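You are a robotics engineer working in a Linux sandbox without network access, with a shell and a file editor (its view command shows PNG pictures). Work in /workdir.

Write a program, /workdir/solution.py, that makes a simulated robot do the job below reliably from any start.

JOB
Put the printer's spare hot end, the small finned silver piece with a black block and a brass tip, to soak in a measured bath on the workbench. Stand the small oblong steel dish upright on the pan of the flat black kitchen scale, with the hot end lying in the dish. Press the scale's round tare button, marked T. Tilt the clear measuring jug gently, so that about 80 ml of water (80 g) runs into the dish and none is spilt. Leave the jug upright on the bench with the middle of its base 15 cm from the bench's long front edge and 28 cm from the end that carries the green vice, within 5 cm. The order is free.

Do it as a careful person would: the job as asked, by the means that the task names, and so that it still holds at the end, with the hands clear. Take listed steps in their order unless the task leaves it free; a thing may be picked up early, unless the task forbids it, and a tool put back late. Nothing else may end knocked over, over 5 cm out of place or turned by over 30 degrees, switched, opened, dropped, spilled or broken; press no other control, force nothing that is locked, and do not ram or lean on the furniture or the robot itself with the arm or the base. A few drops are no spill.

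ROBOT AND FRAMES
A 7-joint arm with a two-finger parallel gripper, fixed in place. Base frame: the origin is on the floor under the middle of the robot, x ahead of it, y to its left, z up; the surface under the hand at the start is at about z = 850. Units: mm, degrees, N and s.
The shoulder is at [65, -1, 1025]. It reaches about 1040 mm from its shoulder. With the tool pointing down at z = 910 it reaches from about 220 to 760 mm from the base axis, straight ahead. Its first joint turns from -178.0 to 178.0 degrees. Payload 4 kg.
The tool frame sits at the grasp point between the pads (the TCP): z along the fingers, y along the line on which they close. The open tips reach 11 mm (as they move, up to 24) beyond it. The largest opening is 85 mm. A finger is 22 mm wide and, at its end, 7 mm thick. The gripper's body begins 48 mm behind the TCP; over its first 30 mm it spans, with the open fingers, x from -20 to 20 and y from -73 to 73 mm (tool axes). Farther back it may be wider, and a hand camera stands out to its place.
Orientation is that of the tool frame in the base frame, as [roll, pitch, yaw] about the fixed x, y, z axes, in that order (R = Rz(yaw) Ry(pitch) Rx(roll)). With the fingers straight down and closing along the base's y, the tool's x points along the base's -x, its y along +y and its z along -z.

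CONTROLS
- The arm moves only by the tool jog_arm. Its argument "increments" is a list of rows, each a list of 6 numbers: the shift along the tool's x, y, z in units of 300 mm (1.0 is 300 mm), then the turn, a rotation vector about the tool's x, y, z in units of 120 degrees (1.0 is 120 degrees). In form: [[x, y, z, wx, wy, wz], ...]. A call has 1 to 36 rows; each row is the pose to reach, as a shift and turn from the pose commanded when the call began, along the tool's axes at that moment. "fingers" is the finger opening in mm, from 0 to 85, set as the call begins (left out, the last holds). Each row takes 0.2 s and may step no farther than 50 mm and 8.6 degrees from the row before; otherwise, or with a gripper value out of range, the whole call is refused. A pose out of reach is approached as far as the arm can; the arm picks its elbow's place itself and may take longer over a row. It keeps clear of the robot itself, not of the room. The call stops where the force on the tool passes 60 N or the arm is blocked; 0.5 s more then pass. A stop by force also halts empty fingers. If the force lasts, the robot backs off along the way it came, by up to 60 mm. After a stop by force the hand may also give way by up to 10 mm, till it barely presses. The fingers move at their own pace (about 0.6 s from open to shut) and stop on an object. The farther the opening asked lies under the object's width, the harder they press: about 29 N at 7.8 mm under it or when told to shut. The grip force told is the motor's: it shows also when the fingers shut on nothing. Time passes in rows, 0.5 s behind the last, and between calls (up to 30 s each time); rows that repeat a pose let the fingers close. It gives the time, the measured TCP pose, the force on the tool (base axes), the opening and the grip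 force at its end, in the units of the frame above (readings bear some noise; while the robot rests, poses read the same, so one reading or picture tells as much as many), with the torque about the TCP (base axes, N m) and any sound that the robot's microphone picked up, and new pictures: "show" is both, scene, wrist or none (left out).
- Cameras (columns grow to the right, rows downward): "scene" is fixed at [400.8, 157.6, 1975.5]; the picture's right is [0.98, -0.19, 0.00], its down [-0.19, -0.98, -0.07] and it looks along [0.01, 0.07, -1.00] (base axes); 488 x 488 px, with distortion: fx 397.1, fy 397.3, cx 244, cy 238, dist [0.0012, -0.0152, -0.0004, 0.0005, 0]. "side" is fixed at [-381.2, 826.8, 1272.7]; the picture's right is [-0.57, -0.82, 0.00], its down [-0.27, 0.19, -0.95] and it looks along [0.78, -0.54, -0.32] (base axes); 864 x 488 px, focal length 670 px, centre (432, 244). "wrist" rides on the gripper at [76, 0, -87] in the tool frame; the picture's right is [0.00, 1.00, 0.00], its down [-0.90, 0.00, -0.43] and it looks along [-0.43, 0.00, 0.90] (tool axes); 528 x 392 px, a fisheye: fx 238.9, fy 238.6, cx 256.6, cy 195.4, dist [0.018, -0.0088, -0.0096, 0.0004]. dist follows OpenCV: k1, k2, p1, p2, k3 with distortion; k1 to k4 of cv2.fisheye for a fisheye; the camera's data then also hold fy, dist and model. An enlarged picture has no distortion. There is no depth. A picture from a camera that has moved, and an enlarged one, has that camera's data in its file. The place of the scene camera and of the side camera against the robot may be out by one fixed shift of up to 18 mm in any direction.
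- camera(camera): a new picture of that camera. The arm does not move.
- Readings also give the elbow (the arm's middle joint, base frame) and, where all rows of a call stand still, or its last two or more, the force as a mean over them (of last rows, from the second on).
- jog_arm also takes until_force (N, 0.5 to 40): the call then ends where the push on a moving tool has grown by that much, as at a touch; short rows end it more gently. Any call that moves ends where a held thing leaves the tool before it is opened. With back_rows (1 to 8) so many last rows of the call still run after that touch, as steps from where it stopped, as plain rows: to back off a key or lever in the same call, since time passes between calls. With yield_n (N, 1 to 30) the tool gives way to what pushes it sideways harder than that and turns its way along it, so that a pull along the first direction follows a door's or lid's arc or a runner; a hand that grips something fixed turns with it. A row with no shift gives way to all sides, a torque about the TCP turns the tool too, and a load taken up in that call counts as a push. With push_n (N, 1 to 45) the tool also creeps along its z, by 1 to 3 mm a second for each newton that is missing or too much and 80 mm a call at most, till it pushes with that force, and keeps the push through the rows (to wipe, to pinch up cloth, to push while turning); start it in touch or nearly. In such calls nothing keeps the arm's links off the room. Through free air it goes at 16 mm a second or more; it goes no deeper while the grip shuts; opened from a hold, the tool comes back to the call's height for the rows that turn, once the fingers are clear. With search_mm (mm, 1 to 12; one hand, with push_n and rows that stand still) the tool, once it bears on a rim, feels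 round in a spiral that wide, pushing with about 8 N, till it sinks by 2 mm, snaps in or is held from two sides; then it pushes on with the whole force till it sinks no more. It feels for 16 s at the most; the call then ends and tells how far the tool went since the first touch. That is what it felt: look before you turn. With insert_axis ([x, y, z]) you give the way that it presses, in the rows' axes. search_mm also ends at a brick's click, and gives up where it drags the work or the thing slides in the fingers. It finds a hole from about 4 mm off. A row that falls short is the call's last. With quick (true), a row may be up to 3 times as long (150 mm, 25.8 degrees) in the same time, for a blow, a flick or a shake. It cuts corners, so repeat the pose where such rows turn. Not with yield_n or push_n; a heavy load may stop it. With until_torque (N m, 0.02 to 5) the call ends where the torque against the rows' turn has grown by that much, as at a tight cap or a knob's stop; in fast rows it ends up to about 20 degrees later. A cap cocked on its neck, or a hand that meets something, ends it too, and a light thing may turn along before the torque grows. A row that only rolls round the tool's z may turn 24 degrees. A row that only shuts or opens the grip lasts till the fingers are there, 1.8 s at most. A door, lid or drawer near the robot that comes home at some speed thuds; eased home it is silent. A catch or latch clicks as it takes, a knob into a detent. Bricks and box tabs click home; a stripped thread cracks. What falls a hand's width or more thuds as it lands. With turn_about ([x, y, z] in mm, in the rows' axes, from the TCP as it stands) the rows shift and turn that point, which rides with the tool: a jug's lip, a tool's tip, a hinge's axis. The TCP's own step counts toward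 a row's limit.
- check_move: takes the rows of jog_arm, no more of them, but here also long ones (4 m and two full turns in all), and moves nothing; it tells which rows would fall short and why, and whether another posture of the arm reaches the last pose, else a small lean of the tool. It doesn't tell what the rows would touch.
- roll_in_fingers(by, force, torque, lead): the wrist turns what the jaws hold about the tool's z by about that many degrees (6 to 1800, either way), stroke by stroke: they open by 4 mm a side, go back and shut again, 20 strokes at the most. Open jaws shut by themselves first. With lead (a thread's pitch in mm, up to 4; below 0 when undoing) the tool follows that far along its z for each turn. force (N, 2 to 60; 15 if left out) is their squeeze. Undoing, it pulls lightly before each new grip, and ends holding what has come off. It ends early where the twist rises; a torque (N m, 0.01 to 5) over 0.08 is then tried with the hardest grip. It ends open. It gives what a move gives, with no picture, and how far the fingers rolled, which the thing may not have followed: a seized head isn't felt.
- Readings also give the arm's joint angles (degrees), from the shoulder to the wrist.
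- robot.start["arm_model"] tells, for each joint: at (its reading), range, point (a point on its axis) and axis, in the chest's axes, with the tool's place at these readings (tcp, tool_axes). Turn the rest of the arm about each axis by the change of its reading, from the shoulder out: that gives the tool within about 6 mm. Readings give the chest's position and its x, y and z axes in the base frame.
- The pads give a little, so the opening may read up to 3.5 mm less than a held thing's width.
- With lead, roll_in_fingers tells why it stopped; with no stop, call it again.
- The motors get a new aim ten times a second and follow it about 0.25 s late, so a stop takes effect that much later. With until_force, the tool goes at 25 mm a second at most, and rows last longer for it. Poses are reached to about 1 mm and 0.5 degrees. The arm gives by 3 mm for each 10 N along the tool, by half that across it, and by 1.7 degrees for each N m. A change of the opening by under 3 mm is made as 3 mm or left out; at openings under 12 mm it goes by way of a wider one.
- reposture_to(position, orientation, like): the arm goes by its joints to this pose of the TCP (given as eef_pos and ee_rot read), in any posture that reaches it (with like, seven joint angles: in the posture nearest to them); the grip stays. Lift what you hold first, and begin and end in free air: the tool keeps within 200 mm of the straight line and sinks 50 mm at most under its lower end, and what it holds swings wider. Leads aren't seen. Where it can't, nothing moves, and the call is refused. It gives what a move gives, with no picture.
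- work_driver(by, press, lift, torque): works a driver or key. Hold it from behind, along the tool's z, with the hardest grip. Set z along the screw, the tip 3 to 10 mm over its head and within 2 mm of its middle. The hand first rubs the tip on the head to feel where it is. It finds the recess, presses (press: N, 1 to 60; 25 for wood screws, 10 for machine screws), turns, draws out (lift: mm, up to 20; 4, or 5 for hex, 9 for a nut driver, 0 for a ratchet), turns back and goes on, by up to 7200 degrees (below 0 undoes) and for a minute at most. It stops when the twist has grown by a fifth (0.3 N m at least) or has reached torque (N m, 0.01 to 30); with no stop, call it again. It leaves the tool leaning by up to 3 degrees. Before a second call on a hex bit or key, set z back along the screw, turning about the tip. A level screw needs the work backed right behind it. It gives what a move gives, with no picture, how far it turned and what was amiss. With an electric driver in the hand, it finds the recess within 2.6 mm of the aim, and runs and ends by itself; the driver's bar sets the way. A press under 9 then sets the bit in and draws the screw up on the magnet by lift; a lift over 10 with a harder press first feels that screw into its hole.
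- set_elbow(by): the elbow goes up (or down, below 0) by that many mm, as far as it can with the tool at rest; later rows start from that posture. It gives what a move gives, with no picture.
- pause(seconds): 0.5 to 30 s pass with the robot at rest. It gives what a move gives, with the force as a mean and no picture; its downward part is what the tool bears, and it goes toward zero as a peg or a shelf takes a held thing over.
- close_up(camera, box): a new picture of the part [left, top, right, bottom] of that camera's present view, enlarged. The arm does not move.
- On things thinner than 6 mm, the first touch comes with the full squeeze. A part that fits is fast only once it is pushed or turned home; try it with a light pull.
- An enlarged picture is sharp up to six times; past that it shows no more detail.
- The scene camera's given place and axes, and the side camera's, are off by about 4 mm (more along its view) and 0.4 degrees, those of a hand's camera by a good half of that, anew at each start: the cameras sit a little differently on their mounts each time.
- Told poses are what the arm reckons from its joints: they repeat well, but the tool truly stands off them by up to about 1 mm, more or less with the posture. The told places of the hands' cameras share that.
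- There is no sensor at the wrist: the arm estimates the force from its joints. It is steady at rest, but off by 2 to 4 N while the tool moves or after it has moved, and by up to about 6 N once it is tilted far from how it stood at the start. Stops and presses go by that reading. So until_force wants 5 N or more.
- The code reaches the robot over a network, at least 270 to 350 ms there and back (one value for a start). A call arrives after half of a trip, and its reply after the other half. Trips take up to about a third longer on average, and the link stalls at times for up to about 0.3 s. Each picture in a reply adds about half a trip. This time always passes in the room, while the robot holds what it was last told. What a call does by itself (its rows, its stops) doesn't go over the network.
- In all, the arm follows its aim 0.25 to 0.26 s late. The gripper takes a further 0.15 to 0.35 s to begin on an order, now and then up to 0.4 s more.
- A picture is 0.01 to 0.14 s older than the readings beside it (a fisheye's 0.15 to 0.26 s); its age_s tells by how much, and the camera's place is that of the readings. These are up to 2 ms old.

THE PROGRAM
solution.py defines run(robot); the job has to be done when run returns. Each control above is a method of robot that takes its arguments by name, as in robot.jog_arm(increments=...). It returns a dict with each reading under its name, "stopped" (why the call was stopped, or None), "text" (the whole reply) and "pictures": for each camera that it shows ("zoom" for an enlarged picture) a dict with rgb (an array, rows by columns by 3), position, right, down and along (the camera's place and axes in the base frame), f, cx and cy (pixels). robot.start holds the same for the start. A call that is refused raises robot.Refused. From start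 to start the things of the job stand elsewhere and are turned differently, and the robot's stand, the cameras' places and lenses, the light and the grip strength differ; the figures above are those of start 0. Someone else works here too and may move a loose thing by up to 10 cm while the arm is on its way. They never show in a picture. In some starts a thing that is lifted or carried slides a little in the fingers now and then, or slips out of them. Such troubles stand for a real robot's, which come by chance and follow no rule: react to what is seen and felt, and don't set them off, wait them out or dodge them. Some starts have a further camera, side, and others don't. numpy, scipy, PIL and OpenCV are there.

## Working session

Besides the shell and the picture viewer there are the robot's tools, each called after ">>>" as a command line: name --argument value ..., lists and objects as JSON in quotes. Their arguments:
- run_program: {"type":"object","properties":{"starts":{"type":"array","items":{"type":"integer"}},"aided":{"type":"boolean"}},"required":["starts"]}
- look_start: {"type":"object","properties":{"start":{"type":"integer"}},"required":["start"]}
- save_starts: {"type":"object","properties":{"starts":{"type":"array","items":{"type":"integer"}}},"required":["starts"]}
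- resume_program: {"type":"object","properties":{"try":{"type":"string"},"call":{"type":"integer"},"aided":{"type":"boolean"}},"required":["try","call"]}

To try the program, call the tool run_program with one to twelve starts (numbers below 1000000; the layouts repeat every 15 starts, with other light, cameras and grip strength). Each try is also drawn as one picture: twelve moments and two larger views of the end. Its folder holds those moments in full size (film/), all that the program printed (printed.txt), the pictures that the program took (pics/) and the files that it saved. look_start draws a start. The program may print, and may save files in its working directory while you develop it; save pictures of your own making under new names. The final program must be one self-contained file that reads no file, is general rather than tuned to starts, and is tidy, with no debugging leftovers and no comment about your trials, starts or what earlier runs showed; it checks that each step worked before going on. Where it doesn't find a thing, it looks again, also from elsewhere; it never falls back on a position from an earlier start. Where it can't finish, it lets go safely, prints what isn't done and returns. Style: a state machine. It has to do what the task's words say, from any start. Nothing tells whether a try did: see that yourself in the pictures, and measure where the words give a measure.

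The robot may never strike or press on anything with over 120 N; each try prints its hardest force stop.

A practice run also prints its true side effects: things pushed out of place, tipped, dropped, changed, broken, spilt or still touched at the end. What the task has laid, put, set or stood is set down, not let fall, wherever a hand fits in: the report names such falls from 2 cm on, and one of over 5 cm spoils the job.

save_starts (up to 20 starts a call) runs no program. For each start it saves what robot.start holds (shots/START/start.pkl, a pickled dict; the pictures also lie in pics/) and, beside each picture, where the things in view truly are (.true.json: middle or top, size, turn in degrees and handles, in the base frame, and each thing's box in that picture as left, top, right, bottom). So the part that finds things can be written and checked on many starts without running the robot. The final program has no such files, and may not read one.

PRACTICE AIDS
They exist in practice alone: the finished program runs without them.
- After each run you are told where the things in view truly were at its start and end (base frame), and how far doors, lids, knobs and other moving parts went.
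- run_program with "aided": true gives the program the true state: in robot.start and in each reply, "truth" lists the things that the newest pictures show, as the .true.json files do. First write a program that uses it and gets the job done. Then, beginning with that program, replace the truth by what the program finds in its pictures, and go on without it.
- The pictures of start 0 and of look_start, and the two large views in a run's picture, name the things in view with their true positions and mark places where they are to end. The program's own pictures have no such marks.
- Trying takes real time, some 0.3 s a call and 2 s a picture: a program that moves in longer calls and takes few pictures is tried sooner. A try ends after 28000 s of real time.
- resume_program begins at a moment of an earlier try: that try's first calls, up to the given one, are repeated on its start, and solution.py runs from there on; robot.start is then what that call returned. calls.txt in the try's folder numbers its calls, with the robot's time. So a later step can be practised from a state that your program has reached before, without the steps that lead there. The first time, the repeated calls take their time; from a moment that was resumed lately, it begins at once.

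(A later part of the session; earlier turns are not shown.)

```bash
sed -n 330,760p /workdir/solution.py
```

```text
        xs = ((np.arange(size * fine) + 0.5) / fine - size / 2) * step
        grid = centre + xs[:, None, None] * np.eye(3)[0] + xs[None, :, None] * np.eye(3)[1]
        pixels = project(self.pic, grid).astype(np.float32)
        out = {name: cv2.remap(self.layers[name], pixels, None, cv2.INTER_LINEAR)
               for name in {"seen", "shade", *names} if name in self.layers}
        seen, shade = cv2.erode(out.pop("seen"), np.ones((5, 5))), cv2.GaussianBlur(out.pop("shade"), (0, 0), 0.7)
        if "edge" in names:
            gx, gy = np.gradient(shade)
            power = gx * gx + gy * gy + contrast ** 2
            out["cos"], out["sin"] = (gx * gx - gy * gy) / power, 2 * gx * gy / power
        if "crest" in names or "groove" in names:
            relief = (shade - cv2.GaussianBlur(shade, (0, 0), 2 * fine / step)) / contrast
            out["crest"], out["groove"] = ramp(relief, 0.3, 1.3), ramp(-relief, 0.3, 1.3)
        out = {name: layer * seen for name, layer in out.items()}
        out["hidden"] = 1 - seen
        return {name: cv2.resize(cv2.GaussianBlur(layer, (0, 0), 0.5 * fine + 0.3), (size, size),
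                                 interpolation=cv2.INTER_AREA) for name, layer in out.items()}


# ------------------------------------------------------------------ shapes
# A shape is a list of marks: (layer, weight, height, points). Points are x, y and, on an
# edge, the direction across it.

def outline(points):
    points = np.asarray(points, float)
    along = np.roll(points, -1, axis=0) - np.roll(points, 1, axis=0)
    return np.column_stack([points, np.arctan2(-along[:, 0], along[:, 1])])


def oblong(length, width, radius, count=48):
    """The outline of a rectangle with round corners."""
    angles = np.radians(np.arange(0.5, 360))
    rays = np.column_stack([np.cos(angles), np.sin(angles)])
    dense = np.sign(rays) * [length / 2 - radius, width / 2 - radius] + radius * rays
    dense = np.vstack([dense, dense[:1]])
    way = np.r_[0, np.cumsum(np.linalg.norm(np.diff(dense, axis=0), axis=1))]
    at = np.linspace(0, way[-1], 8 * count, endpoint=False)
    return outline(np.column_stack([np.interp(at, way, dense[:, k]) for k in (0, 1)]))[::8]


def circle(radius, count=36):
    return oblong(2 * radius, 2 * radius, radius, count)


def patch(xs, ys, across=0):
    return np.array([(x, y, np.radians(across)) for x in xs for y in ys], float)


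def jug_rim(angles):
    """Points of the jug's rim, at angles from its handle."""
    every = np.arange(360)
    radii = 59 + 13 * np.exp(-((every - 180) / 17) ** 2)
    return outline(radii[:, None] * np.column_stack([np.cos(np.radians(every)), np.sin(np.radians(every))]))[list(angles)]


def sides(weight, z, points, layer="edge"):
    """An oblong's outline as four marks, so that each side has to be there."""
    side = np.round(points[:, 2] / (np.pi / 2)) % 4
    return [(layer, weight / 4, z, points[side == k]) for k in range(4)]


DISH_FLOOR = patch(range(-45, 46, 15), (-20, 0, 20))
DISH_RIM = oblong(113, 58, 8)
PAN = patch(range(-70, 71, 35), range(-60, 91, 30))
FINS = patch(range(-28, -4, 3), (-7, 0, 7))
GROOVES = patch(range(-29, -8, 4), (-7, -2, 2, 7))
BLOCK = patch((10, 15, 20), (-4, 0, 4))
WATER = np.vstack([circle(46, 14), circle(25, 7)])
HOT_END = [("grey", 1, 21, FINS), ("light", 0.5, 21, FINS), ("dark", 1, 17, BLOCK), ("grey", 0.5, 17, BLOCK)]
BRASS = [("not grey", 0.5, 13, patch((5, 28, 30), (-1, 1)))]
STRIPES = [("groove", 1.5, 21, GROOVES), ("crest", 1.5, 21, GROOVES + [2, 0, 0]), ("edge", 1, 21, GROOVES + [1, 0, 0])]
ALONE = sides(3, 11, oblong(80, 44, 12, 28) - [3, 0, 0], "wood")
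UPTURNED = [("grey", 1.7, 21, FINS), ("light", 0.5, 21, FINS), ("not grey", 1, 20, BLOCK),
            *sides(2, 21, oblong(26, 21, 2, 24) - [18, 0, 0]), *sides(1.5, 20, oblong(22, 17, 1, 20) + [13, 0, 0])]
NOZZLE = patch((3, 5), (-1, 1))
STANDING = [("light", 0.7, 62, NOZZLE), ("not grey", 0.7, 62, NOZZLE), ("edge", 1, 62, circle(2.8, 8) + [4, 0, 0]),
            ("dark", 1.5, 55, oblong(10, 13, 3, 12) + [3.5, 0, 0]), ("grey", 1, 28, patch((-8, -6), (-6, 0, 6))),
            ("edge", 1, 0, oblong(22, 22, 1, 24)), *sides(2, 28, oblong(60, 60, 12, 24), "wood")]
SCALE = sides(2, 17, oblong(168, 218, 20)) + [
    ("dark", 0.5, 17, PAN), ("grey", 1, 17, PAN), ("light", 0.3, 17, patch(range(-26, 27, 13), (-94, -78))),
    ("not grey", 1, 17, oblong(195, 245, 30, 24))]
DISH = sides(3, 28, DISH_RIM) + [("grey", 2, 28, DISH_FLOOR), ("light", 0.2, 28, DISH_FLOOR)]
DISH_CORNER = np.array([point for point in oblong(113, 58, 8, 240) if point[0] > 49 and point[1] < -21])
DISH_FRONT = [("crest", 1, 28, patch(range(first, first + 26, 5), [-29])) for first in (-42, -10, 22)] + [
    ("crest", 1, 28, DISH_CORNER), ("edge", 1, 28, DISH_CORNER), ("dark", 1, 28, patch(range(-45, 60, 10), (-34, -42)))]
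JUG = [("edge", 2, 144, jug_rim(range(-140, 141, 7))), ("edge", 0.5, 144, jug_rim(range(155, 180, 3))),
       ("edge", 0.5, 144, jug_rim(range(181, 206, 3))), ("edge", 0.5, 133, patch(range(64, 89, 6), (-11.4, 11.4), 90)),
       ("murky", 1, 40, 0.7 * WATER)]

# name: marks, the least contrast of an edge, and the search's steps in mm and in degrees
SHAPES = {
    "scale, far": (SCALE, 0.04, 5, 6),
    "scale": (SCALE, 0.04, 4, 4),
    "scale, close": (SCALE + sides(1, 17, oblong(61, 25, 1, 28) + [0, -86, 0]), 0.04, 1.2, 1),
    "dish, far": (DISH + [("not grey", 1.5, 14, oblong(140, 85, 20, 24))], 0.05, 3, 6),
    "dish": (DISH + sides(1.5, 28, DISH_RIM, "crest"), 0.05, 2, 4),
    "dish, close": (DISH + sides(3, 28, DISH_RIM, "crest"), 0.05, 1, 1),
    "dish front": (DISH_FRONT, 0.08, 1.2, 2),
    "hot end, far": (HOT_END + ALONE + [("edge", 0.3, 21, FINS)], 0.06, 2, 12),
    "hot end": (HOT_END + BRASS + [("edge", 1.5, 21, part) for part in np.split(FINS, 3)], 0.08, 2, 10),
    "hot end, close": (HOT_END + BRASS + STRIPES, 0.08, 0.7, 2),
    "upturned hot end, far": (UPTURNED + ALONE, 0.06, 2, 12),
    "upturned hot end": (UPTURNED + BRASS, 0.03, 2, 10),
    "upturned hot end, close": (UPTURNED + BRASS + [("groove", 1, 18, patch([24], range(-6, 7, 3)))], 0.03, 0.7, 2),
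    "standing hot end": (STANDING, 0.08, 1.2, 12),
    "standing hot end, close": (STANDING, 0.08, 0.7, 3),
    "jug, far": ([("edge", 1, 75, circle(54)), ("murky", 2, 75, WATER), ("not grey", 1, 75, circle(70, 24))], 0.015, 4, 360),
    "jug": (JUG, 0.01, 2, 3),
    "jug, close": (JUG, 0.01, 0.8, 1),
}


def match(view, shape, centre, reach, yaw=0, swing=180, count=1):
    """The best places for a shape that stands within 'reach' of 'centre': (score, place, yaw)."""
    marks, contrast, step, spin = SHAPES[shape]
    n, yaws = int(reach / step), yaw + np.arange(-swing, swing + 0.1, spin)
    margin = int(max(np.hypot(*points[:, :2].T).max() for *_, points in marks) / step) + 2
    maps = {z: view.maps(centre + z * UP, n + margin, step, {m[0] for m in marks if m[2] == z}, contrast)
            for z in {m[2] for m in marks}}
    scores = np.zeros((len(yaws), 2 * n + 1, 2 * n + 1), np.float32)
    for score, heading in zip(scores, yaws):
        for layer, weight, z, points in marks:
            total, hidden = np.zeros_like(score), np.zeros_like(score)
            cells = margin + np.round(points[:, :2] @ turn(UP, heading)[:2, :2].T / step).astype(int)
            for (i, j), angle in zip(cells, 2 * (points[:, 2] + np.radians(heading))):
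                parts = {"cos": np.cos(angle), "sin": np.sin(angle)} if layer == "edge" else {layer: 1}
                for part, share in parts.items():
                    total += float(share) * maps[z][part][i:i + 2 * n + 1, j:j + 2 * n + 1]
                hidden += maps[z]["hidden"][i:i + 2 * n + 1, j:j + 2 * n + 1]
            score += weight * np.log(np.maximum(total + 0.12 * hidden, 0) / (len(points) - 0.6 * hidden) + 0.05)
    best, found = np.exp(scores.max(axis=0) / sum(m[1] for m in marks)), []
    for _ in range(count):
        i, j = np.unravel_index(best.argmax(), best.shape)
        found.append((float(best[i, j]), centre + step * np.array([i - n, j - n, 0]), yaws[scores[:, i, j].argmax()]))
        rows, cols = np.indices(best.shape)
        best[np.hypot(rows - i, cols - j) * step < 30] = 0
    if "upturned " + shape in SHAPES:
        found += match(view, "upturned " + shape, centre, reach, yaw, swing, count)
    return sorted(found, key=lambda fit: -fit[0])[:count]


def locate(view, shape, centre, reach, yaw=0, swing=180, before=None):
    """A rough search, then close ones round its best places and, a little favoured, round the pose known before."""
    _, _, step, spin = SHAPES[shape]
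    seeds = [(0, place, heading) for _, place, heading in match(view, shape, centre, reach, yaw, swing, count=3)]
    if before and np.linalg.norm(before[0] - centre) < reach:
        seeds.append((0.08, at_height(before[0], centre[2]), bearing(before[1][:, 0])))
    fits = []
    for (favour, place, heading), rise in product(seeds, (-4, 0, 4)):       # the camera's height is a little off
        score, place, heading = match(view, shape + ", close", place + rise * UP, 3 * step, heading, 1.5 * spin)[0]
        fits.append((score + favour, at_height(place, centre[2]), heading))
    return max(fits, key=lambda fit: fit[0])


# --------------------------------------------------------------- the bench

CELL, CELLS = 5, 240


def bench_map(views):
    """Which cells of the bench's plane the views show, and which of them as wood or as green paint."""
    maps = [view.maps(BENCH_Z * UP, CELLS, CELL, {"wood", "green"}) for view in views]
    seen = sum(1 - m["hidden"] for m in maps)
    return seen > 0.6, *(largest_patch(sum(m[name] for m in maps) > 0.5 * seen + 0.03) for name in ("wood", "green"))


def largest_patch(mask):
    labels, count = ndimage.label(ndimage.binary_opening(mask, iterations=2))
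    return labels == 1 + np.bincount(labels.ravel(), minlength=2)[1:].argmax()


def cell_places(mask):
    return np.column_stack([(np.argwhere(mask) - CELLS) * CELL, np.full(mask.sum(), BENCH_Z)])


def front_edge(views):
    """The straight edge of the wood that faces the robot: the direction into the bench, and the distance."""
    seen, wood, _ = bench_map(views)
    border = cell_places(wood & ~ndimage.binary_erosion(wood) & ndimage.binary_erosion(seen, iterations=4))
    wood, depths, lines = cell_places(wood), np.r_[-2000, 50:700:CELL], []
    for angle in np.arange(0, 360, 0.5):
        inward = turn(UP, angle)[:, 0]
        on_line = np.convolve(np.histogram(border @ inward, depths[1:])[0], [1, 2, 1], "same") / 2
        in_front = np.cumsum(np.histogram(wood @ inward + 15, depths)[0])[:-1]
        merit = on_line - 0.02 * in_front
        lines.append((merit.max(), angle, depths[1 + merit.argmax()]))
    length, angle, depth = max(lines)
    if length * CELL < 200:
        raise Trouble("I do not see the bench's front edge")
    return turn(UP, angle)[:, 0], depth


def vice_corner(views, inward, depth):
    """The bench's front corner at the vice, and the direction of the front edge towards it."""
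    seen, wood, vice = bench_map(views)
    if vice.sum() * CELL ** 2 < 8000:
        raise Trouble("I do not see the vice")
    wood, vice = cell_places(wood), cell_places(vice).mean(axis=0)
    along = np.cross(inward, UP) * np.sign((vice - wood.mean(axis=0)) @ np.cross(inward, UP))
    wood = wood[(np.abs((wood - vice) @ along) < 250) & (np.abs(wood @ inward - depth - 40) < 90)]
    if len(wood) > 500:
        corner = (np.percentile(wood @ along, 99) + CELL) * along + (np.percentile(wood @ inward, 1) - CELL) * inward
        beyond = corner + np.outer([30, 30, -40, -120], along) + np.outer([30, 100, -25, -25], inward)
        if seen[tuple((np.round(beyond[:, :2] / CELL).astype(int) + CELLS).clip(0, 2 * CELLS).T)].all():
            return at_height(corner, BENCH_Z), along
    raise Trouble("I do not see the bench's corner at the vice")


# ------------------------------------------------------------- the display

def plane_view(pic, pose, half_x, half_y, scale):
    """The picture laid onto the x-y plane of a pose, 'scale' pixels to the mm, y upward."""
    origin, axes = pose
    xs = (np.arange(int(2 * half_x * scale)) + 0.5) / scale - half_x
    ys = half_y - (np.arange(int(2 * half_y * scale)) + 0.5) / scale
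    px = project(pic, origin + xs[None, :, None] * axes[:, 0] + ys[:, None, None] * axes[:, 1])
    return cv2.remap(pic["rgb"], px.astype(np.float32), None, cv2.INTER_LINEAR)


# The display's letters, 12 x 15 mm: one hexadecimal number for each row of dots.
LETTERS = {
    "0": "0f0 3f8 39c 70e 70e 70e 70e 70e 70e 70e 70e 30c 39c 1f8 0f0",
    "1": "070 1f0 3f0 370 070 070 070 070 070 070 070 070 070 3fe 3fe",
    "2": "1f8 3fc 79c 70e 00e 01c 01c 038 0f0 1e0 3c0 780 7fc 7fe 7fe",
    "3": "1f0 3fc 79e 70e 00e 01c 078 0f8 03c 00e 00e 70e 79e 3fc 0f0",
    "4": "03c 03c 07c 0fc 0dc 19c 39c 31c 61c 61c fff 7fe 01c 01c 018",
    "5": "3fc 3fe 380 300 700 778 7fc 79e 00e 00e 00e 70e 79e 3fc 0f0",
    "6": "0f8 1fc 39c 700 700 730 7fc 7be 70e 70e 70e 70e 3dc 1fc 0f0",
    "7": "7fe 7fe 7fe 00c 01c 018 038 070 070 0e0 0e0 0e0 0c0 1c0 1c0",
    "8": "1f8 3fc 79e 70e 70e 30c 1f8 1f8 38e 70e 70e 70e 70e 3fc 0f8",
    "9": "1f0 3fc 79c 70e 70e 70e 70e 79e 3fe 0ce 00e 30c 79c 3f8 1f0",
    "g": "3e6 39e 70e 70e 70e 70e 70e 70e 71e 3fe 1ee 00e 30e 39c 1f8",
}


def letter_image(rows):
    dots = np.float32([[int(bit) for bit in format(int(row, 16), "012b")] for row in rows.split()])
    return cv2.GaussianBlur(np.kron(np.pad(1 - dots, 1, constant_values=1), np.ones((2, 2), np.float32)), (0, 0), 1.3)


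LETTER_IMAGES = {letter: letter_image(rows) for letter, rows in LETTERS.items()}


def read_display(pic, pose):
    """The grams shown by the display near this pose, or None if it is unreadable."""
    view = plane_view(pic, pose, 56, 30, 4)[..., 1].astype(np.float32)
    grey = cv2.GaussianBlur(cv2.resize(view, None, fx=0.5, fy=0.5, interpolation=cv2.INTER_AREA), (0, 0), 0.7)
    grey[::2] += 1      # a perfectly even patch would match anything
    fits = {letter: cv2.matchTemplate(grey, image, cv2.TM_CCOEFF_NORMED) for letter, image in LETTER_IMAGES.items()}
    _, best, _, (col, row) = cv2.minMaxLoc(fits["g"][10:-2, 64:])
    if best < 0.72:
        return None
    col, row = col + 64, row + 10
    ink, paper = np.percentile(grey[row:row + 34, col:col + 28], [5, 95])
    digits, left, top = "", col - 36, row - 8
    while len(digits) < 3:
        if left < 3:
            return None
        darkest, brightest = np.percentile(grey[top + 5:top + 30, left + 14:left + 23], [3, 97])
        if digits and brightest - darkest < 0.3 * (paper - ink) and darkest > (ink + paper) / 2:
            break
        near = np.array([fits[d][top - 2:top + 3, left - 3:left + 4] for d in "0123456789"])
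        second, first = np.sort(near.max(axis=(1, 2)))[-2:]
        if first < 0.75 or first - second < 0.025:
            return None
        digit, _, shift = np.unravel_index(near.argmax(), near.shape)
        digits, left = str(digit) + digits, left + shift - 3 - 23
    return int(digits)


# ----------------------------------------------------------------- the jug
# Its frame: origin under the middle of the base, x towards the handle, z up.

LIP, HEEL = np.array([-74.0, 0.0, 143.0]), np.array([-52.0, 0.0, 0.0])

# Grips on the rim: angle from the handle, lean along the wall, depth. Only the first one is for pouring.
RIM_GRIPS = [(115, 32, 22), (125, 32, 22), (105, 32, 22), (135, 26, 22), (95, 26, 22), (145, 20, 22)]


def rim_grip(angle, lean, depth):
    """The tool's pose, in the jug's frame, with the wall between its pads; arrays give many poses."""
    side = turn(UP, -angle)
    axes = side @ tool_axes(-UP - 0.08 * X, Y) @ turn(Y, -lean) @ by_vector([-1.9, 0.5, -2.6])
    depth = np.expand_dims(depth, -1)
    return side[..., 0] * (56 - 0.06 * depth) + (145 - depth) * UP, axes


def wall_points(angles, heights):
    return np.array([turn(UP, a)[:, 0] * (51 + h / 19) + h * UP for a in angles for h in heights])


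# Points on the red figures of the graduation and on its unit, and on the clear wall above and below each.
FIGURES = np.array([[wall_points(np.linspace(first, last, 7), height + np.array(rows)) for rows in ((-1.5, 1.5), (-6, 6))]
                    for height, first, last in ((119, -75, -66), (119, -88, -78), (92, -91, -78), (63, -91, -78),
                                                (33.5, -91, -78))])


def figure_scores(view, hand, rims, shifts):
    """How clearly the graduation shows where these grips, shifted along the tool's axes, would put it."""
    places, axes = rim_grip(*np.transpose(rims))
    in_hand = (FIGURES.reshape(-1, 3) - places[..., None, :]) @ axes + shifts[..., None, :]
    red = view.sample("red", hand[0] + in_hand @ hand[1].T)
    on, off = red.reshape(-1, *FIGURES.shape[:3]).mean(axis=3).transpose(2, 0, 1)
    return np.exp(np.log(np.maximum(on - off, 0) + 0.02).mean(axis=1))


def grid(spans, steps):
    return np.array(list(product(*(np.arange(-span, span + step / 2, step) for span, step in zip(spans, steps)))))


def pouring_pose(dish, tilt, swing):
    """The tilted jug: its heel low beside the scale, its lip over the dish, its handle swung towards the display's side."""
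    axes = turn(UP, -swing) @ turn(Y, -tilt)
    forward, _, height = axes @ (LIP - HEEL)
    lip = [max(-12, 90 + forward), 0, 12 + height + np.interp(tilt, [22, 35, 65, 90], [18, 0, 0, 45])]
    return compose(dish, (lip - axes @ LIP, axes))


# -------------------------------------------------------------- the camera

PLACEMENT = ("position", "right", "down", "along")


def picture_in(reply):
    (pic,) = reply["pictures"].values()
    return dict(pic, **{key: np.array(pic[key], float) for key in PLACEMENT})


class Eye:
    """The wrist camera."""

    def __init__(self, robot, arm):
        self.robot, self.arm, self.tint = robot, arm, None
        self.lens = self.picture()
        self.mount = {key: (self.lens[key] - arm.p * (key == "position")) @ arm.R for key in PLACEMENT}

    def picture(self, place=None, radius=None):
        """The whole picture, or an enlarged one of what lies within 'radius' of a place."""
        if place is None:
            return picture_in(self.robot.camera(camera="wrist"))
        lens = dict(self.lens, **{key: self.arm.R @ self.mount[key] + self.arm.p * (key == "position")
                                  for key in PLACEMENT})
        size = np.array(lens["rgb"].shape[1::-1])
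        half = int(np.clip(lens["f"] * radius / np.linalg.norm(place - lens["position"]), 33, size[1] / 2 - 1))
        corner = np.clip(project(lens, place) - half, 0, size - 2 * half - 1).astype(int)
        return picture_in(self.robot.close_up(camera="wrist", box=np.r_[corner, corner + 2 * half].tolist()))

    def shot(self, place=None, radius=None):
        pic = self.picture(place, radius)
        return pic, hand_mask(pic, self.arm.p, self.arm.R, self.arm.gap)

    def view(self, place=None, radius=None):
        pic, seen = self.shot(place, radius)
        return View(pic, self.tint, seen)


# --------------------------------------------------------------- the grips

# Balls that enclose the hand, in the tool frame: x, y, z, radius.
HAND = np.array([[0, 35, -25, 18], [0, -35, -25, 18], [0, 50, -60, 22], [0, -50, -60, 22], [0, 0, -100, 42],
                 [0, 0, -150, 45], [81, 0, -100, 26], [55, 20, -150, 28], [55, -20, -150, 28], [-35, 0, -100, 25]])

# name: the opening for the approach, and the least and the greatest gap of a good hold
FINGERS = {"dish": (22, 1, 7), "hot end": (38, 17, 27), "jug": (30, 3, 13)}

# name: where the fingertips may go (x, y) and how far the hand may roll; the dish is pinched by a long wall
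PINCHES = {"dish": list(product((0, 30, -30), (29, -29), [0])),
           "hot end": list(product([-16], [0], (0, 6, -6, 11, -11)))}


def pinches(name):
    """Grips in a thing's frame: how awkward each is, the tool's pose to take it and that to put it down."""
    for (x, y, roll), facing, lean in product(PINCHES[name], (X, -X), (0, 12, -12, 22, -22)):
        tips = np.array([x, y, 9 + 0.1 * abs(lean)])
        both = [tool_axes(-UP, facing) @ turn(X, angle) @ turn(Y, lean) for angle in (roll, 0)]
        yield abs(x) / 5 + abs(roll) / 3 + abs(lean) / 3.5, *((tips - TIP * R[:, 2], R) for R in both)


def under_fingers(p, R, opening, margin):
    """Points under the open fingertips, and up to 'margin' round them."""
    xs, ys = np.linspace(-11 - margin / 2, 11 + margin / 2, 5), opening / 2 + np.linspace(2, 7 + margin, 3)
    return p + np.array(list(product(xs, np.r_[ys, -ys], [TIP]))) @ R.T


def room_by_jug(p, R, jug):
    balls = p + HAND[:, :3] @ R.T
    beside = np.minimum(off_axis(balls, jug) - 60, off_axis(balls, jug, -62, 88) - 14)
    above = balls[:, 2] - jug[0][2] - 145
    return (np.hypot(np.maximum(beside, 0), np.maximum(above, 0)) - HAND[:, 3]).min()


def reachable(p, R, headroom):
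    return spare_reach(p + headroom * UP, R) > 0 and abs(wrist_twist(p, R)) < 150


# ----------------------------------------------------------------- the job

GRAMS, ENOUGH, TOO_MUCH = 80, 76, 90
FIRST_PART = 73         # the display lags behind a stream, so the water is left to settle before the rest follows
GRAMS_PER_DEGREE = 8.4  # over the lip of an upright jug; more as it tilts
FROM_VICE_END, FROM_FRONT = 280, 150
LANE = 170              # things are carried this far from the front edge, in front of the clutter
HOVER, LIFT = 55, 44

# In the scale's frame (x to the right of its display, y away from it) and in the dish's.
DISH_SPOT = (np.array([0, 28, 18]), np.eye(3))
DISPLAY = (np.array([0, -86, 18]), np.eye(3))
TARE_BUTTON = np.array([55.5, -86, 21])
HOT_END_SPOT = (np.array([-7, 0, 4]), np.eye(3))

# name: the radius and the height of a close look, and the least scores from high above and from near by
LOOKS = {"scale": (170, 18, 0.62, None), "dish": (100, 28, 0.62, 0.53),
         "hot end": (70, 15, 0.68, 0.62), "jug": (125, 110, 0.5, None)}
ON_END = "standing hot end"

# Rounds of lookouts: the camera's distance from the shoulder, and its bearings from straight into the bench.
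ROUNDS = [(540, (50, 17, -17, -50)), (490, (60, 30, 0, -30, -60)), (580, (62, 35, 0, -35, -62))]

STEPS = {"dish": "the dish is not standing on the pan", "hot end": "the hot end is not lying in the dish",
         "tare": "the scale is not tared", "water": "the dish does not hold about %d g of water" % GRAMS,
         "jug": "the jug is not standing at its place"}


class Job:
    """A state machine: each state is a method that returns the next state, or raises Trouble."""

    def __init__(self, robot):
        self.robot, self.arm = robot, Arm(robot)
        self.eye = Eye(robot, self.arm)
        self.visits, self.done = Counter(), dict.fromkeys(STEPS, False)
        self.inward = self.front = self.jug_place = None
```

```bash
sed -n 760,1302p /workdir/solution.py
```

```text
        self.inward = self.front = self.jug_place = None
        self.rounds, self.wide_shots, self.lookouts = 0, [], []
        self.poses, self.sights = {}, {}        # where each thing was last known to be, and the view of it
        self.tried = []                         # tool poses at which a grip has failed
        self.target = None                      # where the dish or the hot end in the hand is to go
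        self.held = self.grip = None            # the thing in the hand, and the tool's pose in its frame
        self.rim = self.first_rim = self.rim_shift = self.rim_gap = self.least_score = self.tilt = None
        self.grams = self.flow = 0              # on the display, and its rise per second
        self.laid = self.pressed = self.poured = False

    def run(self):
        state = self.survey
        while state:
            self.visits[state] += 1
            if self.visits[state] > {self.inspect: 30, self.recover: 14}.get(state, 8):
                state = self.give_up
            try:
                state = state()
            except (Trouble, self.robot.Refused) as trouble:
                print("%s: %s" % (state.__name__.replace("_", " "), trouble))
                state = self.report if state == self.give_up else self.recover

    # ------------------------------------------------------------ states

    def survey(self):
        """Finds the bench and the jug's place on it."""
        if self.inward is None:
            if self.visits[self.survey] > 1:
                swing = turn(UP, -40 * np.sign(bearing(self.arm.p) + 10))
                self.arm.move(SHOULDER + swing @ (self.arm.p - SHOULDER), swing @ self.arm.R)
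            pic = picture_in(self.robot.camera(camera="scene"))
            self.inward, self.front = front_edge([View(pic, wood_tint(pic["rgb"]))])
        self.look_out()
        views = [View(pic, self.eye.tint, seen) for pic, seen in self.wide_shots]
        corner, along = vice_corner(views, self.inward, self.front)
        self.jug_place = corner - FROM_VICE_END * along + FROM_FRONT * self.inward
        return self.inspect

    def inspect(self):
        """Looks at how things stand, and chooses the first step that is still open."""
        if "jug" not in self.poses:
            self.find("jug")
        scale = self.find("scale")
        if self.poured:
            grams = self.weigh()
            self.done["water"] = ENOUGH - 2 <= grams <= TOO_MUCH
            if grams >= ENOUGH - 2:
                return self.check_jug
        dish = self.poses["dish"] = facing_like(self.find("dish"), scale)
        self.done["dish"] = close_to(compose(scale, DISH_SPOT), dish, 15, 17, 10)
        if self.poured:
            return self.fetch_jug
        hot_end = self.find("hot end", dish[0] if self.laid else None)
        if ON_END in self.poses:
            return self.topple
        self.done["hot end"] = self.laid = close_to(dish, hot_end, 31, 20)
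        if not self.done["dish"]:
            return self.fetch_dish
        if not self.done["hot end"]:
            return self.fetch_hot_end
        self.done["tare"] = self.pressed and self.weigh() <= 1
        return self.fetch_jug if self.done["tare"] else self.tare

    def fetch_dish(self):
        return self.set_dish if self.pick("dish", compose(self.poses["scale"], DISH_SPOT)) else self.fetch_jug

    def set_dish(self):
        self.carry(raised(self.target, 36))
        self.lower(self.target, 14)
        self.release(FINGERS["dish"][0])
        return self.inspect

    def fetch_hot_end(self):
        return self.lay_hot_end if self.pick("hot end", compose(self.poses["dish"], HOT_END_SPOT)) else self.fetch_jug

    def topple(self):
        """Gently tips over a hot end that has dropped and landed on end, towards clear bench."""
        place, axes = self.poses.pop(ON_END)
        ways = [turn(UP, angle) @ axes[:, 0] for angle in (0, 90, 180, 270)]
        strips = place + np.array(ways)[:, None] * np.linspace(25, 65, 9)[:, None]
        way = ways[self.sights[ON_END].sample("wood", strips).mean(axis=1).argmax()]
        touch, outward = place + (45 + TIP) * UP, max(ways, key=(place - SHOULDER).dot)
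        self.arm.travel(touch - 34 * way, tool_axes(-UP, outward), opening=0)
        self.arm.feel(touch + 18 * way)
        self.poses["hot end"], self.laid = (place + 42 * way, turn(UP, bearing(way))), False
        return self.inspect

    def lay_hot_end(self):
        """Lowers the hot end into the dish, and lets go only if the dish is still under it."""
        self.carry(raised(self.target, LIFT))
        moved = self.has_moved("dish", 70)
        self.target = facing_like(compose(self.poses["dish"], HOT_END_SPOT), self.target)
        if moved:
            return self.lay_hot_end
        self.carry(raised(self.target, LIFT))
        self.lower(self.target, 14)
        if self.has_moved("dish", 70):
            return self.lay_hot_end
        self.arm.fingers(self.arm.gap + 3)
        self.arm.move(self.arm.p + 20 * UP, step=6)
        self.arm.fingers(0)                     # open fingers can wedge in the dish, and would take it along
        if not self.arm.empty():
            return self.lay_hot_end
        self.held, self.laid, self.poses["hot end"] = None, True, self.target
        return self.inspect

    def tare(self):
        scale = self.poses["scale"]
        touch = point_of(scale, TARE_BUTTON) + TIP * UP
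        self.arm.travel(touch + 14 * UP, tool_axes(-UP, scale[1][:, 1]), opening=0)
        self.arm.feel(touch - 9 * UP, 7, 2)
        self.pressed = True
        self.arm.move(self.arm.p + 40 * UP)
        return self.inspect

    def fetch_jug(self):
        """Takes the jug by its rim: to pour, or else just to move it to its place."""
        jug = self.find("jug")
        rim = next((rim for rim in RIM_GRIPS if reachable(*compose(jug, rim_grip(*rim)), 0)), None)
        if rim is None:
            raise Trouble("the jug is out of reach")
        self.rim, self.first_rim, self.grip = rim, rim, rim_grip(*rim)
        p, R = compose(jug, self.grip)
        self.arm.travel(within_reach(p + 60 * UP, R), R, FINGERS["jug"][0])
        self.pinch("jug", p)
        shifts = grid((7, 7, 7), (1, 1, 1))
        scores = figure_scores(self.see_figures(), self.hand(), rim, shifts)
        if scores.max() < 0.13:
            self.open_and_rise(FINGERS["jug"][0])
            raise Trouble("the jug does not sit between the fingers as it should")
        self.rim_shift = shifts[(scores - 0.001 * np.linalg.norm(shifts, axis=1)).argmax()]
        self.held, self.done["jug"], self.least_score = "jug", False, 0.4 * scores.max()
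        self.arm.move(within_reach(p + LIFT * UP, R, 5), step=8)
        ready = self.done["tare"] and self.done["hot end"] and not self.done["water"]
        return self.bring_jug if ready and rim == RIM_GRIPS[0] else self.set_jug

    def bring_jug(self):
        """Holds the jug over the dish, tilted less than it takes to pour, and checks both."""
        dish = self.poses["dish"]
        self.carry(pouring_pose(dish, 0, 0))
        self.tilt = 0
        for tilt in (13, 24):
            self.tip_to(tilt)
            self.follow_slide()
        score, place, yaw = match(self.eye.view(), "dish front", dish[0], 45, bearing(dish[1][:, 0]), 24)[0]
        if score < 0.58 or not close_to(dish, (place, turn(UP, yaw)), 16, 12, 12):
            raise Trouble("I do not see the dish under the jug's lip")
        return self.pour

    def pour(self):
        """Finds the tilt at which the water starts, and pours most of it in one stream, as a trickle clings to the jug."""
        self.poured = True
        first = self.settle()
        if first < FIRST_PART - 35:
            while self.grams < first + 2:
                self.tip_on(1)
            self.tip_on(np.interp(self.grams - first, [4, 25], [2.5, 0.5]))
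            missing = FIRST_PART - self.grams - 1.3 * self.flow
            self.tip_back(after=missing / GRAMS_PER_DEGREE * np.cos(np.radians(self.tilt)) ** 2)
        return self.top_up

    def top_up(self):
        """Tilts on in small steps, slower as the display nears the weight, and back just before it is reached."""
        first = self.settle()
        if first >= ENOUGH:
            return self.set_jug
        self.tip_to(self.tilt + 7.5)
        while self.grams + 2 * self.flow < GRAMS - 2:
            self.tip_on(min((GRAMS + 9 - self.grams - 4 * self.flow) / 40, 1 if self.grams < first + 2 else 0.5))
        self.tip_back()
        return self.top_up

    def set_jug(self):
        self.straighten_jug()
        place = (self.jug_place, self.poses["scale"][1])
        self.carry(raised(place, 30))
        self.lower(place, 26)
        self.release(FINGERS["jug"][0])
        return self.inspect

    def check_jug(self):
        self.done["jug"] = np.linalg.norm(self.find("jug")[0] - self.jug_place) < 25
        return self.report if self.done["jug"] else self.fetch_jug

    def recover(self):
        """Frees the hand and straightens a blocked or twisted arm, so that the job can be taken up again."""
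        blocked = "blocked" in (self.arm.stopped or "")
        self.free_hand()
        if self.inward is not None and (blocked or abs(self.arm.joints[2]) > 50):
            self.arm.unfold(*self.lookout(540, self.inward)[0])
        return self.survey if self.jug_place is None else self.inspect

    def give_up(self):
        self.free_hand()
        return self.report

    def report(self):
        open_steps = [text for step, text in STEPS.items() if not self.done[step]]
        print("Not done: %s." % "; ".join(open_steps) if open_steps else "The job is done.")

    # ----------------------------------------------------------- finding

    def in_front(self, place, depth):
        """The place, drawn forward if it lies more than 'depth' behind the bench's front edge."""
        return place - self.inward * max(0, place @ self.inward - self.front - depth)

    def lookout(self, distance, out):
        """A tool pose high over the bench, and the spot that is then in the middle of the camera's free view."""
        camera = at_height(SHOULDER + distance * out, BENCH_Z + 410)
        target = at_height(camera - 57 * out, BENCH_Z)
        return view_pose(self.in_front(camera, 370), target, out), target + 85 * out

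    def look_out(self):
        """Pictures the whole bench from a round of high places."""
        distance, bearings = ROUNDS[self.rounds % len(ROUNDS)]
        outs = [turn(UP, angle) @ self.inward for angle in bearings]
        if (outs[-1] - outs[0]) @ (self.arm.p - SHOULDER) > 0:
            outs.reverse()
        shots = []
        for out in outs:
            pose, middle = self.lookout(distance, out)
            if not self.wide_shots:
                self.arm.unfold(*pose)
            self.arm.travel(*pose, opening=0)
            self.wide_shots.append(self.eye.shot())
            shots.append(self.eye.shot(middle, 255))
        self.eye.tint = wood_tint(np.vstack([pic["rgb"] for pic, _ in self.wide_shots]))
        self.lookouts = [View(pic, self.eye.tint, seen) for pic, seen in shots]
        self.rounds += 1

    def guesses(self, name):
        """The likeliest places for a thing, by the last round of lookouts; the best one twice."""
        fits = [fit for view in self.lookouts
                for fit in match(view, name + ", far", at_height(view.pic["position"], BENCH_Z), 330, count=3)]
        places = []
        for _, place, _ in sorted(fits, key=lambda fit: -fit[0]):
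            on_bench = 0 < place @ self.inward - self.front < 560 and np.linalg.norm(place - SHOULDER) < 920
            if on_bench and all(np.linalg.norm(place - other) > 50 for other in places):
                places.append(place)
        return places[:1] + places[:4]

    def find(self, name, expected=None):
        """A thing's pose: it is sought where it should be, and then all over the bench."""
        if expected is None and name in self.poses:
            expected = self.poses[name][0]
        places = self.guesses(name) if expected is None else [expected] * 3
        for search in range(3):
            if search:
                self.look_out()
                places = self.guesses(name)
            if any(self.look_for(name, place, attempt) for attempt, place in enumerate(places)):
                return self.poses[name]
        raise Trouble("I do not find the " + name)

    def look_down_at(self, place, radius, attempt):
        """Takes the camera high over a place, to another side at each attempt."""
        out = unit(flat(place - SHOULDER))
        side = turn(UP, (0, 75, -75, 30)[attempt % 4]) @ out
        camera = self.in_front(at_height(place - (100 if attempt else 60) * side, BENCH_Z + 400), 370)
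        self.arm.travel(*view_pose(camera, place - 0.7 * radius * out, out), opening=0)

    def look_for(self, name, place, attempt):
        """Looks closely at a place, then at the likeliest spots round it."""
        radius, height, least, _ = LOOKS[name]
        self.look_down_at(place, radius, attempt)
        wide = None
        for shape in (None, name + ", far", name):
            spot = self.resting(name, place)
            if shape:
                wide = wide or self.eye.view(spot + height * UP, radius + 110)
                spot = self.resting(name, match(wide, shape, spot, 120)[0][1])
            view = self.eye.view(spot + height * UP, radius)
            if self.recognise(name, view, spot, 40, least):
                return True
            if name == "hot end" and name in self.poses and self.recognise(ON_END, view, spot, 40, 0.62):
                return True
        return False

    def resting(self, name, place):
        """The place, at the height of what a thing would rest on there."""
        z = BENCH_Z
        if name in ("dish", "hot end") and close_to(self.poses["scale"], (place, np.eye(3)), 85, 110):
            z += DISH_SPOT[0][2]
        if name == "hot end" and close_to(self.poses["dish"], (place, np.eye(3)), 55, 28):
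            z += HOT_END_SPOT[0][2]
        return at_height(place, z)

    def recognise(self, name, view, place, reach, least):
        """Notes a thing's pose if the view shows it near this place."""
        before = self.poses.get(name)
        score, place, yaw = locate(view, name, place, reach, before=before)
        if score < least:
            return False
        pose = (self.resting(name, place), turn(UP, yaw))
        self.poses[name], self.sights[name] = facing_like(pose, before) if name == "dish" and before else pose, view
        return True

    def has_moved(self, name, reach):
        """Looks at a thing from near by, and tells whether it has left its last known pose."""
        before = self.poses[name]
        if not self.recognise(name, self.eye.view(), before[0], reach, LOOKS[name][3]):
            raise Trouble("the %s is not where I last saw it" % name)
        return not close_to(before, self.poses[name], 10, 10, 8)

    def read(self):
        display = compose(self.poses["scale"], DISPLAY)
        return read_display(self.eye.picture(display[0], 52), display)

    def settle(self):
        """Waits until the display is steady, and tells the weight."""
        last = self.read()
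        for _ in range(4):
            self.arm.note(self.robot.pause(seconds=1))
            reading = self.read()
            if None not in (last, reading) and abs(reading - last) <= 1:
                self.grams, self.flow = reading, 0
                return reading
            last = reading
        raise Trouble("I cannot read the display")

    def weigh(self):
        """Reads the display from above, from one side after another in case of glare."""
        for attempt in range(4):
            self.look_down_at(point_of(self.poses["scale"], DISPLAY[0]), 60, attempt)
            reading = self.read()
            if reading is not None and self.read() in (reading - 1, reading, reading + 1):
                return reading
        raise Trouble("I cannot read the display")

    # ---------------------------------------------------------- handling

    def hand(self):
        return self.arm.p, self.arm.R

    def held_pose(self):
        return compose(self.hand(), inverse(self.grip))

    def choose_grip(self, name, spot):
        """The best way to take a thing to a spot, either way round: (room by the jug, take, give, target)."""
        ways = []
        for (cost, take, give), target in product(pinches(name), (spot, half_turn(spot))):
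            (p, R), there = compose(self.poses[name], take), compose(target, give)
            if not (reachable(p, R, HOVER) and reachable(*there, LIFT)):
                continue
            room, opening = room_by_jug(p, R, self.poses["jug"]), FINGERS[name][0]
            cost += abs(wrist_twist(p, R)) / 30 + abs(wrist_twist(*there)) / 40 - min(room, 10) + 30 * (room < 0)
            cost -= 80 * self.sights[name].sample("wood", under_fingers(p, R, opening, 14)[None] + 8 * UP).mean()
            if name == "dish":
                beside = off_axis(under_fingers(p, R, opening, 0), self.poses["hot end"], -25, 25).min()
                cost += 3 * max(0, 15 - beside)
            cost += sum(20 * np.exp(-np.linalg.norm(p - q) / 25 - np.linalg.norm(turn_vector(R.T @ S)) / 30)
                        for q, S in self.tried)
            ways.append((cost, room, take, give, target))
        if not ways:
            raise Trouble("the %s is out of reach" % name)
        return min(ways, key=lambda way: way[0])[1:]

    def pick(self, name, spot):
        """Grips and lifts the dish or the hot end; False if the jug has to be moved out of the way first."""
        for _ in range(3):
            room, take, give, self.target = self.choose_grip(name, spot)
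            jug = self.poses["jug"][0]
            if (room < 0 or jug @ self.inward - self.front < LANE + 60) and np.linalg.norm(jug - self.jug_place) > 50:
                return False
            p, R = compose(self.poses[name], take)
            self.tried.append((p, R))
            self.arm.travel(p + HOVER * UP, R, FINGERS[name][0])
            if not self.has_moved(name, 110):
                break
            self.tried.pop()
        else:
            raise Trouble("the %s does not stay where it is" % name)
        pose = self.poses[name]
        p, R = compose(pose, take)
        self.arm.move(p + 38 * UP, R, step=15, spin=3)
        self.pinch(name, p)
        score, place, yaw = locate(self.eye.view(), name, pose[0], 36, bearing(pose[1][:, 0]), 12)
        if score < 0.47 or not close_to(pose, (place, turn(UP, yaw)), 12, 10):
            self.open_and_rise(FINGERS[name][0])
            raise Trouble("the %s does not sit between the fingers as it should" % name)
        self.tried.pop()
        self.held, self.grip = name, give
        self.arm.move(p + LIFT * UP, step=15)
        return True

    def pinch(self, name, p):
        """Feels its way down to the grasp point, shuts the fingers and checks their gap."""
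        opening, least, most = FINGERS[name]
        if self.arm.feel(p, step=5):
            self.arm.move(within_reach(p + 60 * UP, self.arm.R), step=15)
            raise Trouble("the fingers met something on their way down to the " + name)
        self.arm.fingers(0)
        if not least <= self.arm.gap <= most:
            gap = self.arm.gap
            self.open_and_rise(opening)
            raise Trouble("the fingers shut to %.0f mm, which is not the %s" % (gap, name))

    def carry(self, goal, holds=("firm",)):
        """Takes what is held to a pose: low, and by way of the lane unless the pose is near."""
        self.check_hold(holds)
        (start, axes), (end, end_axes) = upright(self.held_pose()), goal
        clear = max(start[2], self.resting(self.held, start)[2] + LIFT)
        legs = [(at_height(start, max(clear, end[2])), axes)]
        if np.linalg.norm(flat(end - start)) > 160:
            leave, enter = (at_height(self.in_front(place, LANE), BENCH_Z + LIFT) for place in (start, end))
            legs = [(at_height(start, clear), axes), (at_height((start + leave) / 2, clear), axes), (leave, axes),
                    (enter, end_axes), (at_height((enter + end) / 2, max(enter[2], end[2])), end_axes)]
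        for pose in self.in_stages(start, legs + [goal]):
            if self.shift(pose) > 20:
                self.check_hold(holds)
        self.shift(goal)

    def in_stages(self, start, legs):
        """The legs, cut short where a jug that has slid down would be dragged through the clutter."""
        for end, axes in legs:
            cluttered = max(start @ self.inward, end @ self.inward) - self.front > LANE + 20
            count = int(np.linalg.norm(end - start) / 50) + 1 if cluttered and self.held == "jug" else 1
            yield from ((place, axes) for place in np.linspace(start, end, count + 1)[1:])
            start = end

    def shift(self, pose):
        """Takes what is held straight to a pose, and tells how far that was."""
        p, R = compose(pose, self.grip)
        p = within_reach(p, R, 0)
        way = np.linalg.norm(p - self.arm.p) + np.linalg.norm(turn_vector(self.arm.R.T @ R))
        if way > 4:
            self.arm.move(p, R, step=min(way / 3 + 5, 25 if self.held == "jug" else 45), berth=250)
        return way

    def lower(self, pose, early):
        """Lowers what is held until it rests, which it has to do no more than 'early' above the pose."""
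        p, _ = compose(pose, self.grip)
        touched = self.arm.feel(p - 12 * UP, 6)
        if self.arm.empty():
            raise Trouble("the %s has left the fingers" % self.held)
        if not touched or self.arm.p[2] > p[2] + early:
            miss = self.arm.p[2] - p[2]
            self.arm.move(self.arm.p + 25 * UP, step=15)
            raise Trouble("the %s does not come to rest where it should (%+.0f mm)" % (self.held, miss))

    def open_and_rise(self, opening):
        self.arm.fingers(opening)
        self.arm.move(self.arm.p + 24 * UP, step=10)
        self.arm.move(within_reach(self.arm.p + 32 * UP, self.arm.R, 5), step=20)

    def release(self, opening):
        self.poses[self.held] = self.held_pose()
        self.held = None
        self.open_and_rise(opening)

    def free_hand(self):
        """Sets what is held down, on the lane if the hold lasts; what has dropped will be sought under the hand."""
        if self.held and not self.arm.empty():
            with suppress(Trouble):
                self.straighten_jug()
                place, axes = upright(self.held_pose())
                self.carry((at_height(self.in_front(place, LANE), BENCH_Z + LIFT), axes), ("firm", "weak"))
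        if self.held and not self.arm.empty():
            self.arm.feel(self.arm.p - (LIFT + 35) * UP, 6)
            self.release(FINGERS[self.held][0])
        elif self.held:
            self.poses[self.held] = self.held_pose()
        self.held = self.tilt = None
        self.arm.rise()

    # ----------------------------------------------------------- pouring

    def see_figures(self):
        return self.eye.view(point_of(self.held_pose(), FIGURES.reshape(-1, 3).mean(axis=0)), 70)

    def track_jug(self):
        """Measures by its graduation how the jug now sits between the fingers, and judges the hold."""
        view, rim = self.see_figures(), np.subtract(self.rim, [0, 0, 20])
        for spans, steps in (((12, 16, 26), (3, 2, 2)), ((3, 2, 2), (1, 0.5, 0.5))):
            rims = rim + grid(spans, steps)
            scores = figure_scores(view, self.hand(), rims, self.rim_shift)
            change = np.maximum(rims - self.rim, [-np.inf, -np.inf, 0])     # it slides out more readily than in
            rim = rims[(scores - 0.003 * np.linalg.norm(change, axis=1)).argmax()]
        self.rim_gap = self.arm.gap
        if scores.max() < self.least_score or rim[2] < -8:
            return "lost"
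        self.rim, self.grip = rim, rim_grip(*rim)
        return "weak" if rim[2] < 8 or abs(rim[1] - self.first_rim[1]) > 16 else "firm"

    def check_hold(self, holds):
        if self.held == "jug" and self.track_jug() not in holds:
            raise Trouble("the jug has slid too far in the fingers")

    def pouring_hand(self, tilt):
        """The tool's pose for a tilt; as far as the arm reaches, it swings to keep the display in view."""
        for swing in np.linspace(np.interp(tilt, [30, 52], [0, 18]), 0, 37):
            hand = compose(pouring_pose(self.poses["dish"], tilt, swing), self.grip)
            if spare_reach(*hand) > 12:
                break
        return hand

    def tip_through(self, tilts):
        start, self.tilt = self.pouring_hand(self.tilt), tilts[-1]
        if not self.arm.follow([self.pouring_hand(tilt) for tilt in tilts], start):
            self.tilt = np.degrees(np.arccos(self.held_pose()[1][2, 2].clip(-1, 1)))
            raise Trouble("the jug did not tilt as it should (%s)" % (self.arm.stopped or "out of reach"))

    def tip_to(self, tilt):
        self.tip_through(self.tilt + (tilt - self.tilt) * eased(abs(tilt - self.tilt) / 1.5 + 1))

    def tip_on(self, by):
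        """Tilts a little further, and notes the weight and the flow."""
        if self.tilt > 85 or spare_reach(*self.pouring_hand(self.tilt + by)) < 0:
            raise Trouble("I cannot tilt the jug any further")
        began = self.arm.reply["time"]
        self.tip_to(self.tilt + by)
        if abs(self.arm.gap - self.rim_gap) > 0.25:
            self.follow_slide()
        passed = self.arm.reply["time"] - began
        for _ in range(3):
            reading = self.read()
            if reading is not None and -3 <= reading - self.grams <= 30 * passed:
                self.grams, self.flow = reading, max(reading - self.grams, 0) / passed
                return
        raise Trouble("I cannot read the display")

    def tip_back(self, after=0):
        """Keeps the stream going for 'after' more degrees, and cuts it off."""
        onward = np.arange(0.125, after, 0.125)
        back = onward.max(initial=0) - np.array([1.6, 4.2, 6.8, 8.5, 9.5, 10])
        self.tip_through(self.tilt + np.r_[onward, back])

    def straighten_jug(self):
        if self.tilt is not None:
            self.tip_to(0)
            self.tilt = None

    def follow_slide(self):
        """Brings the lip back over the dish after a slide, with the jug a little less tilted than it is now."""
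        hold = self.track_jug()
        self.tilt = min(self.tilt, np.degrees(np.arcsin(self.held_pose()[1][2, 0]))) - 1.5
        self.arm.move(*self.pouring_hand(self.tilt), step=5, spin=2)
        if hold != "firm":
            raise Trouble("the jug has slid too far in the fingers")


def run(robot):
    Job(robot).run()
```

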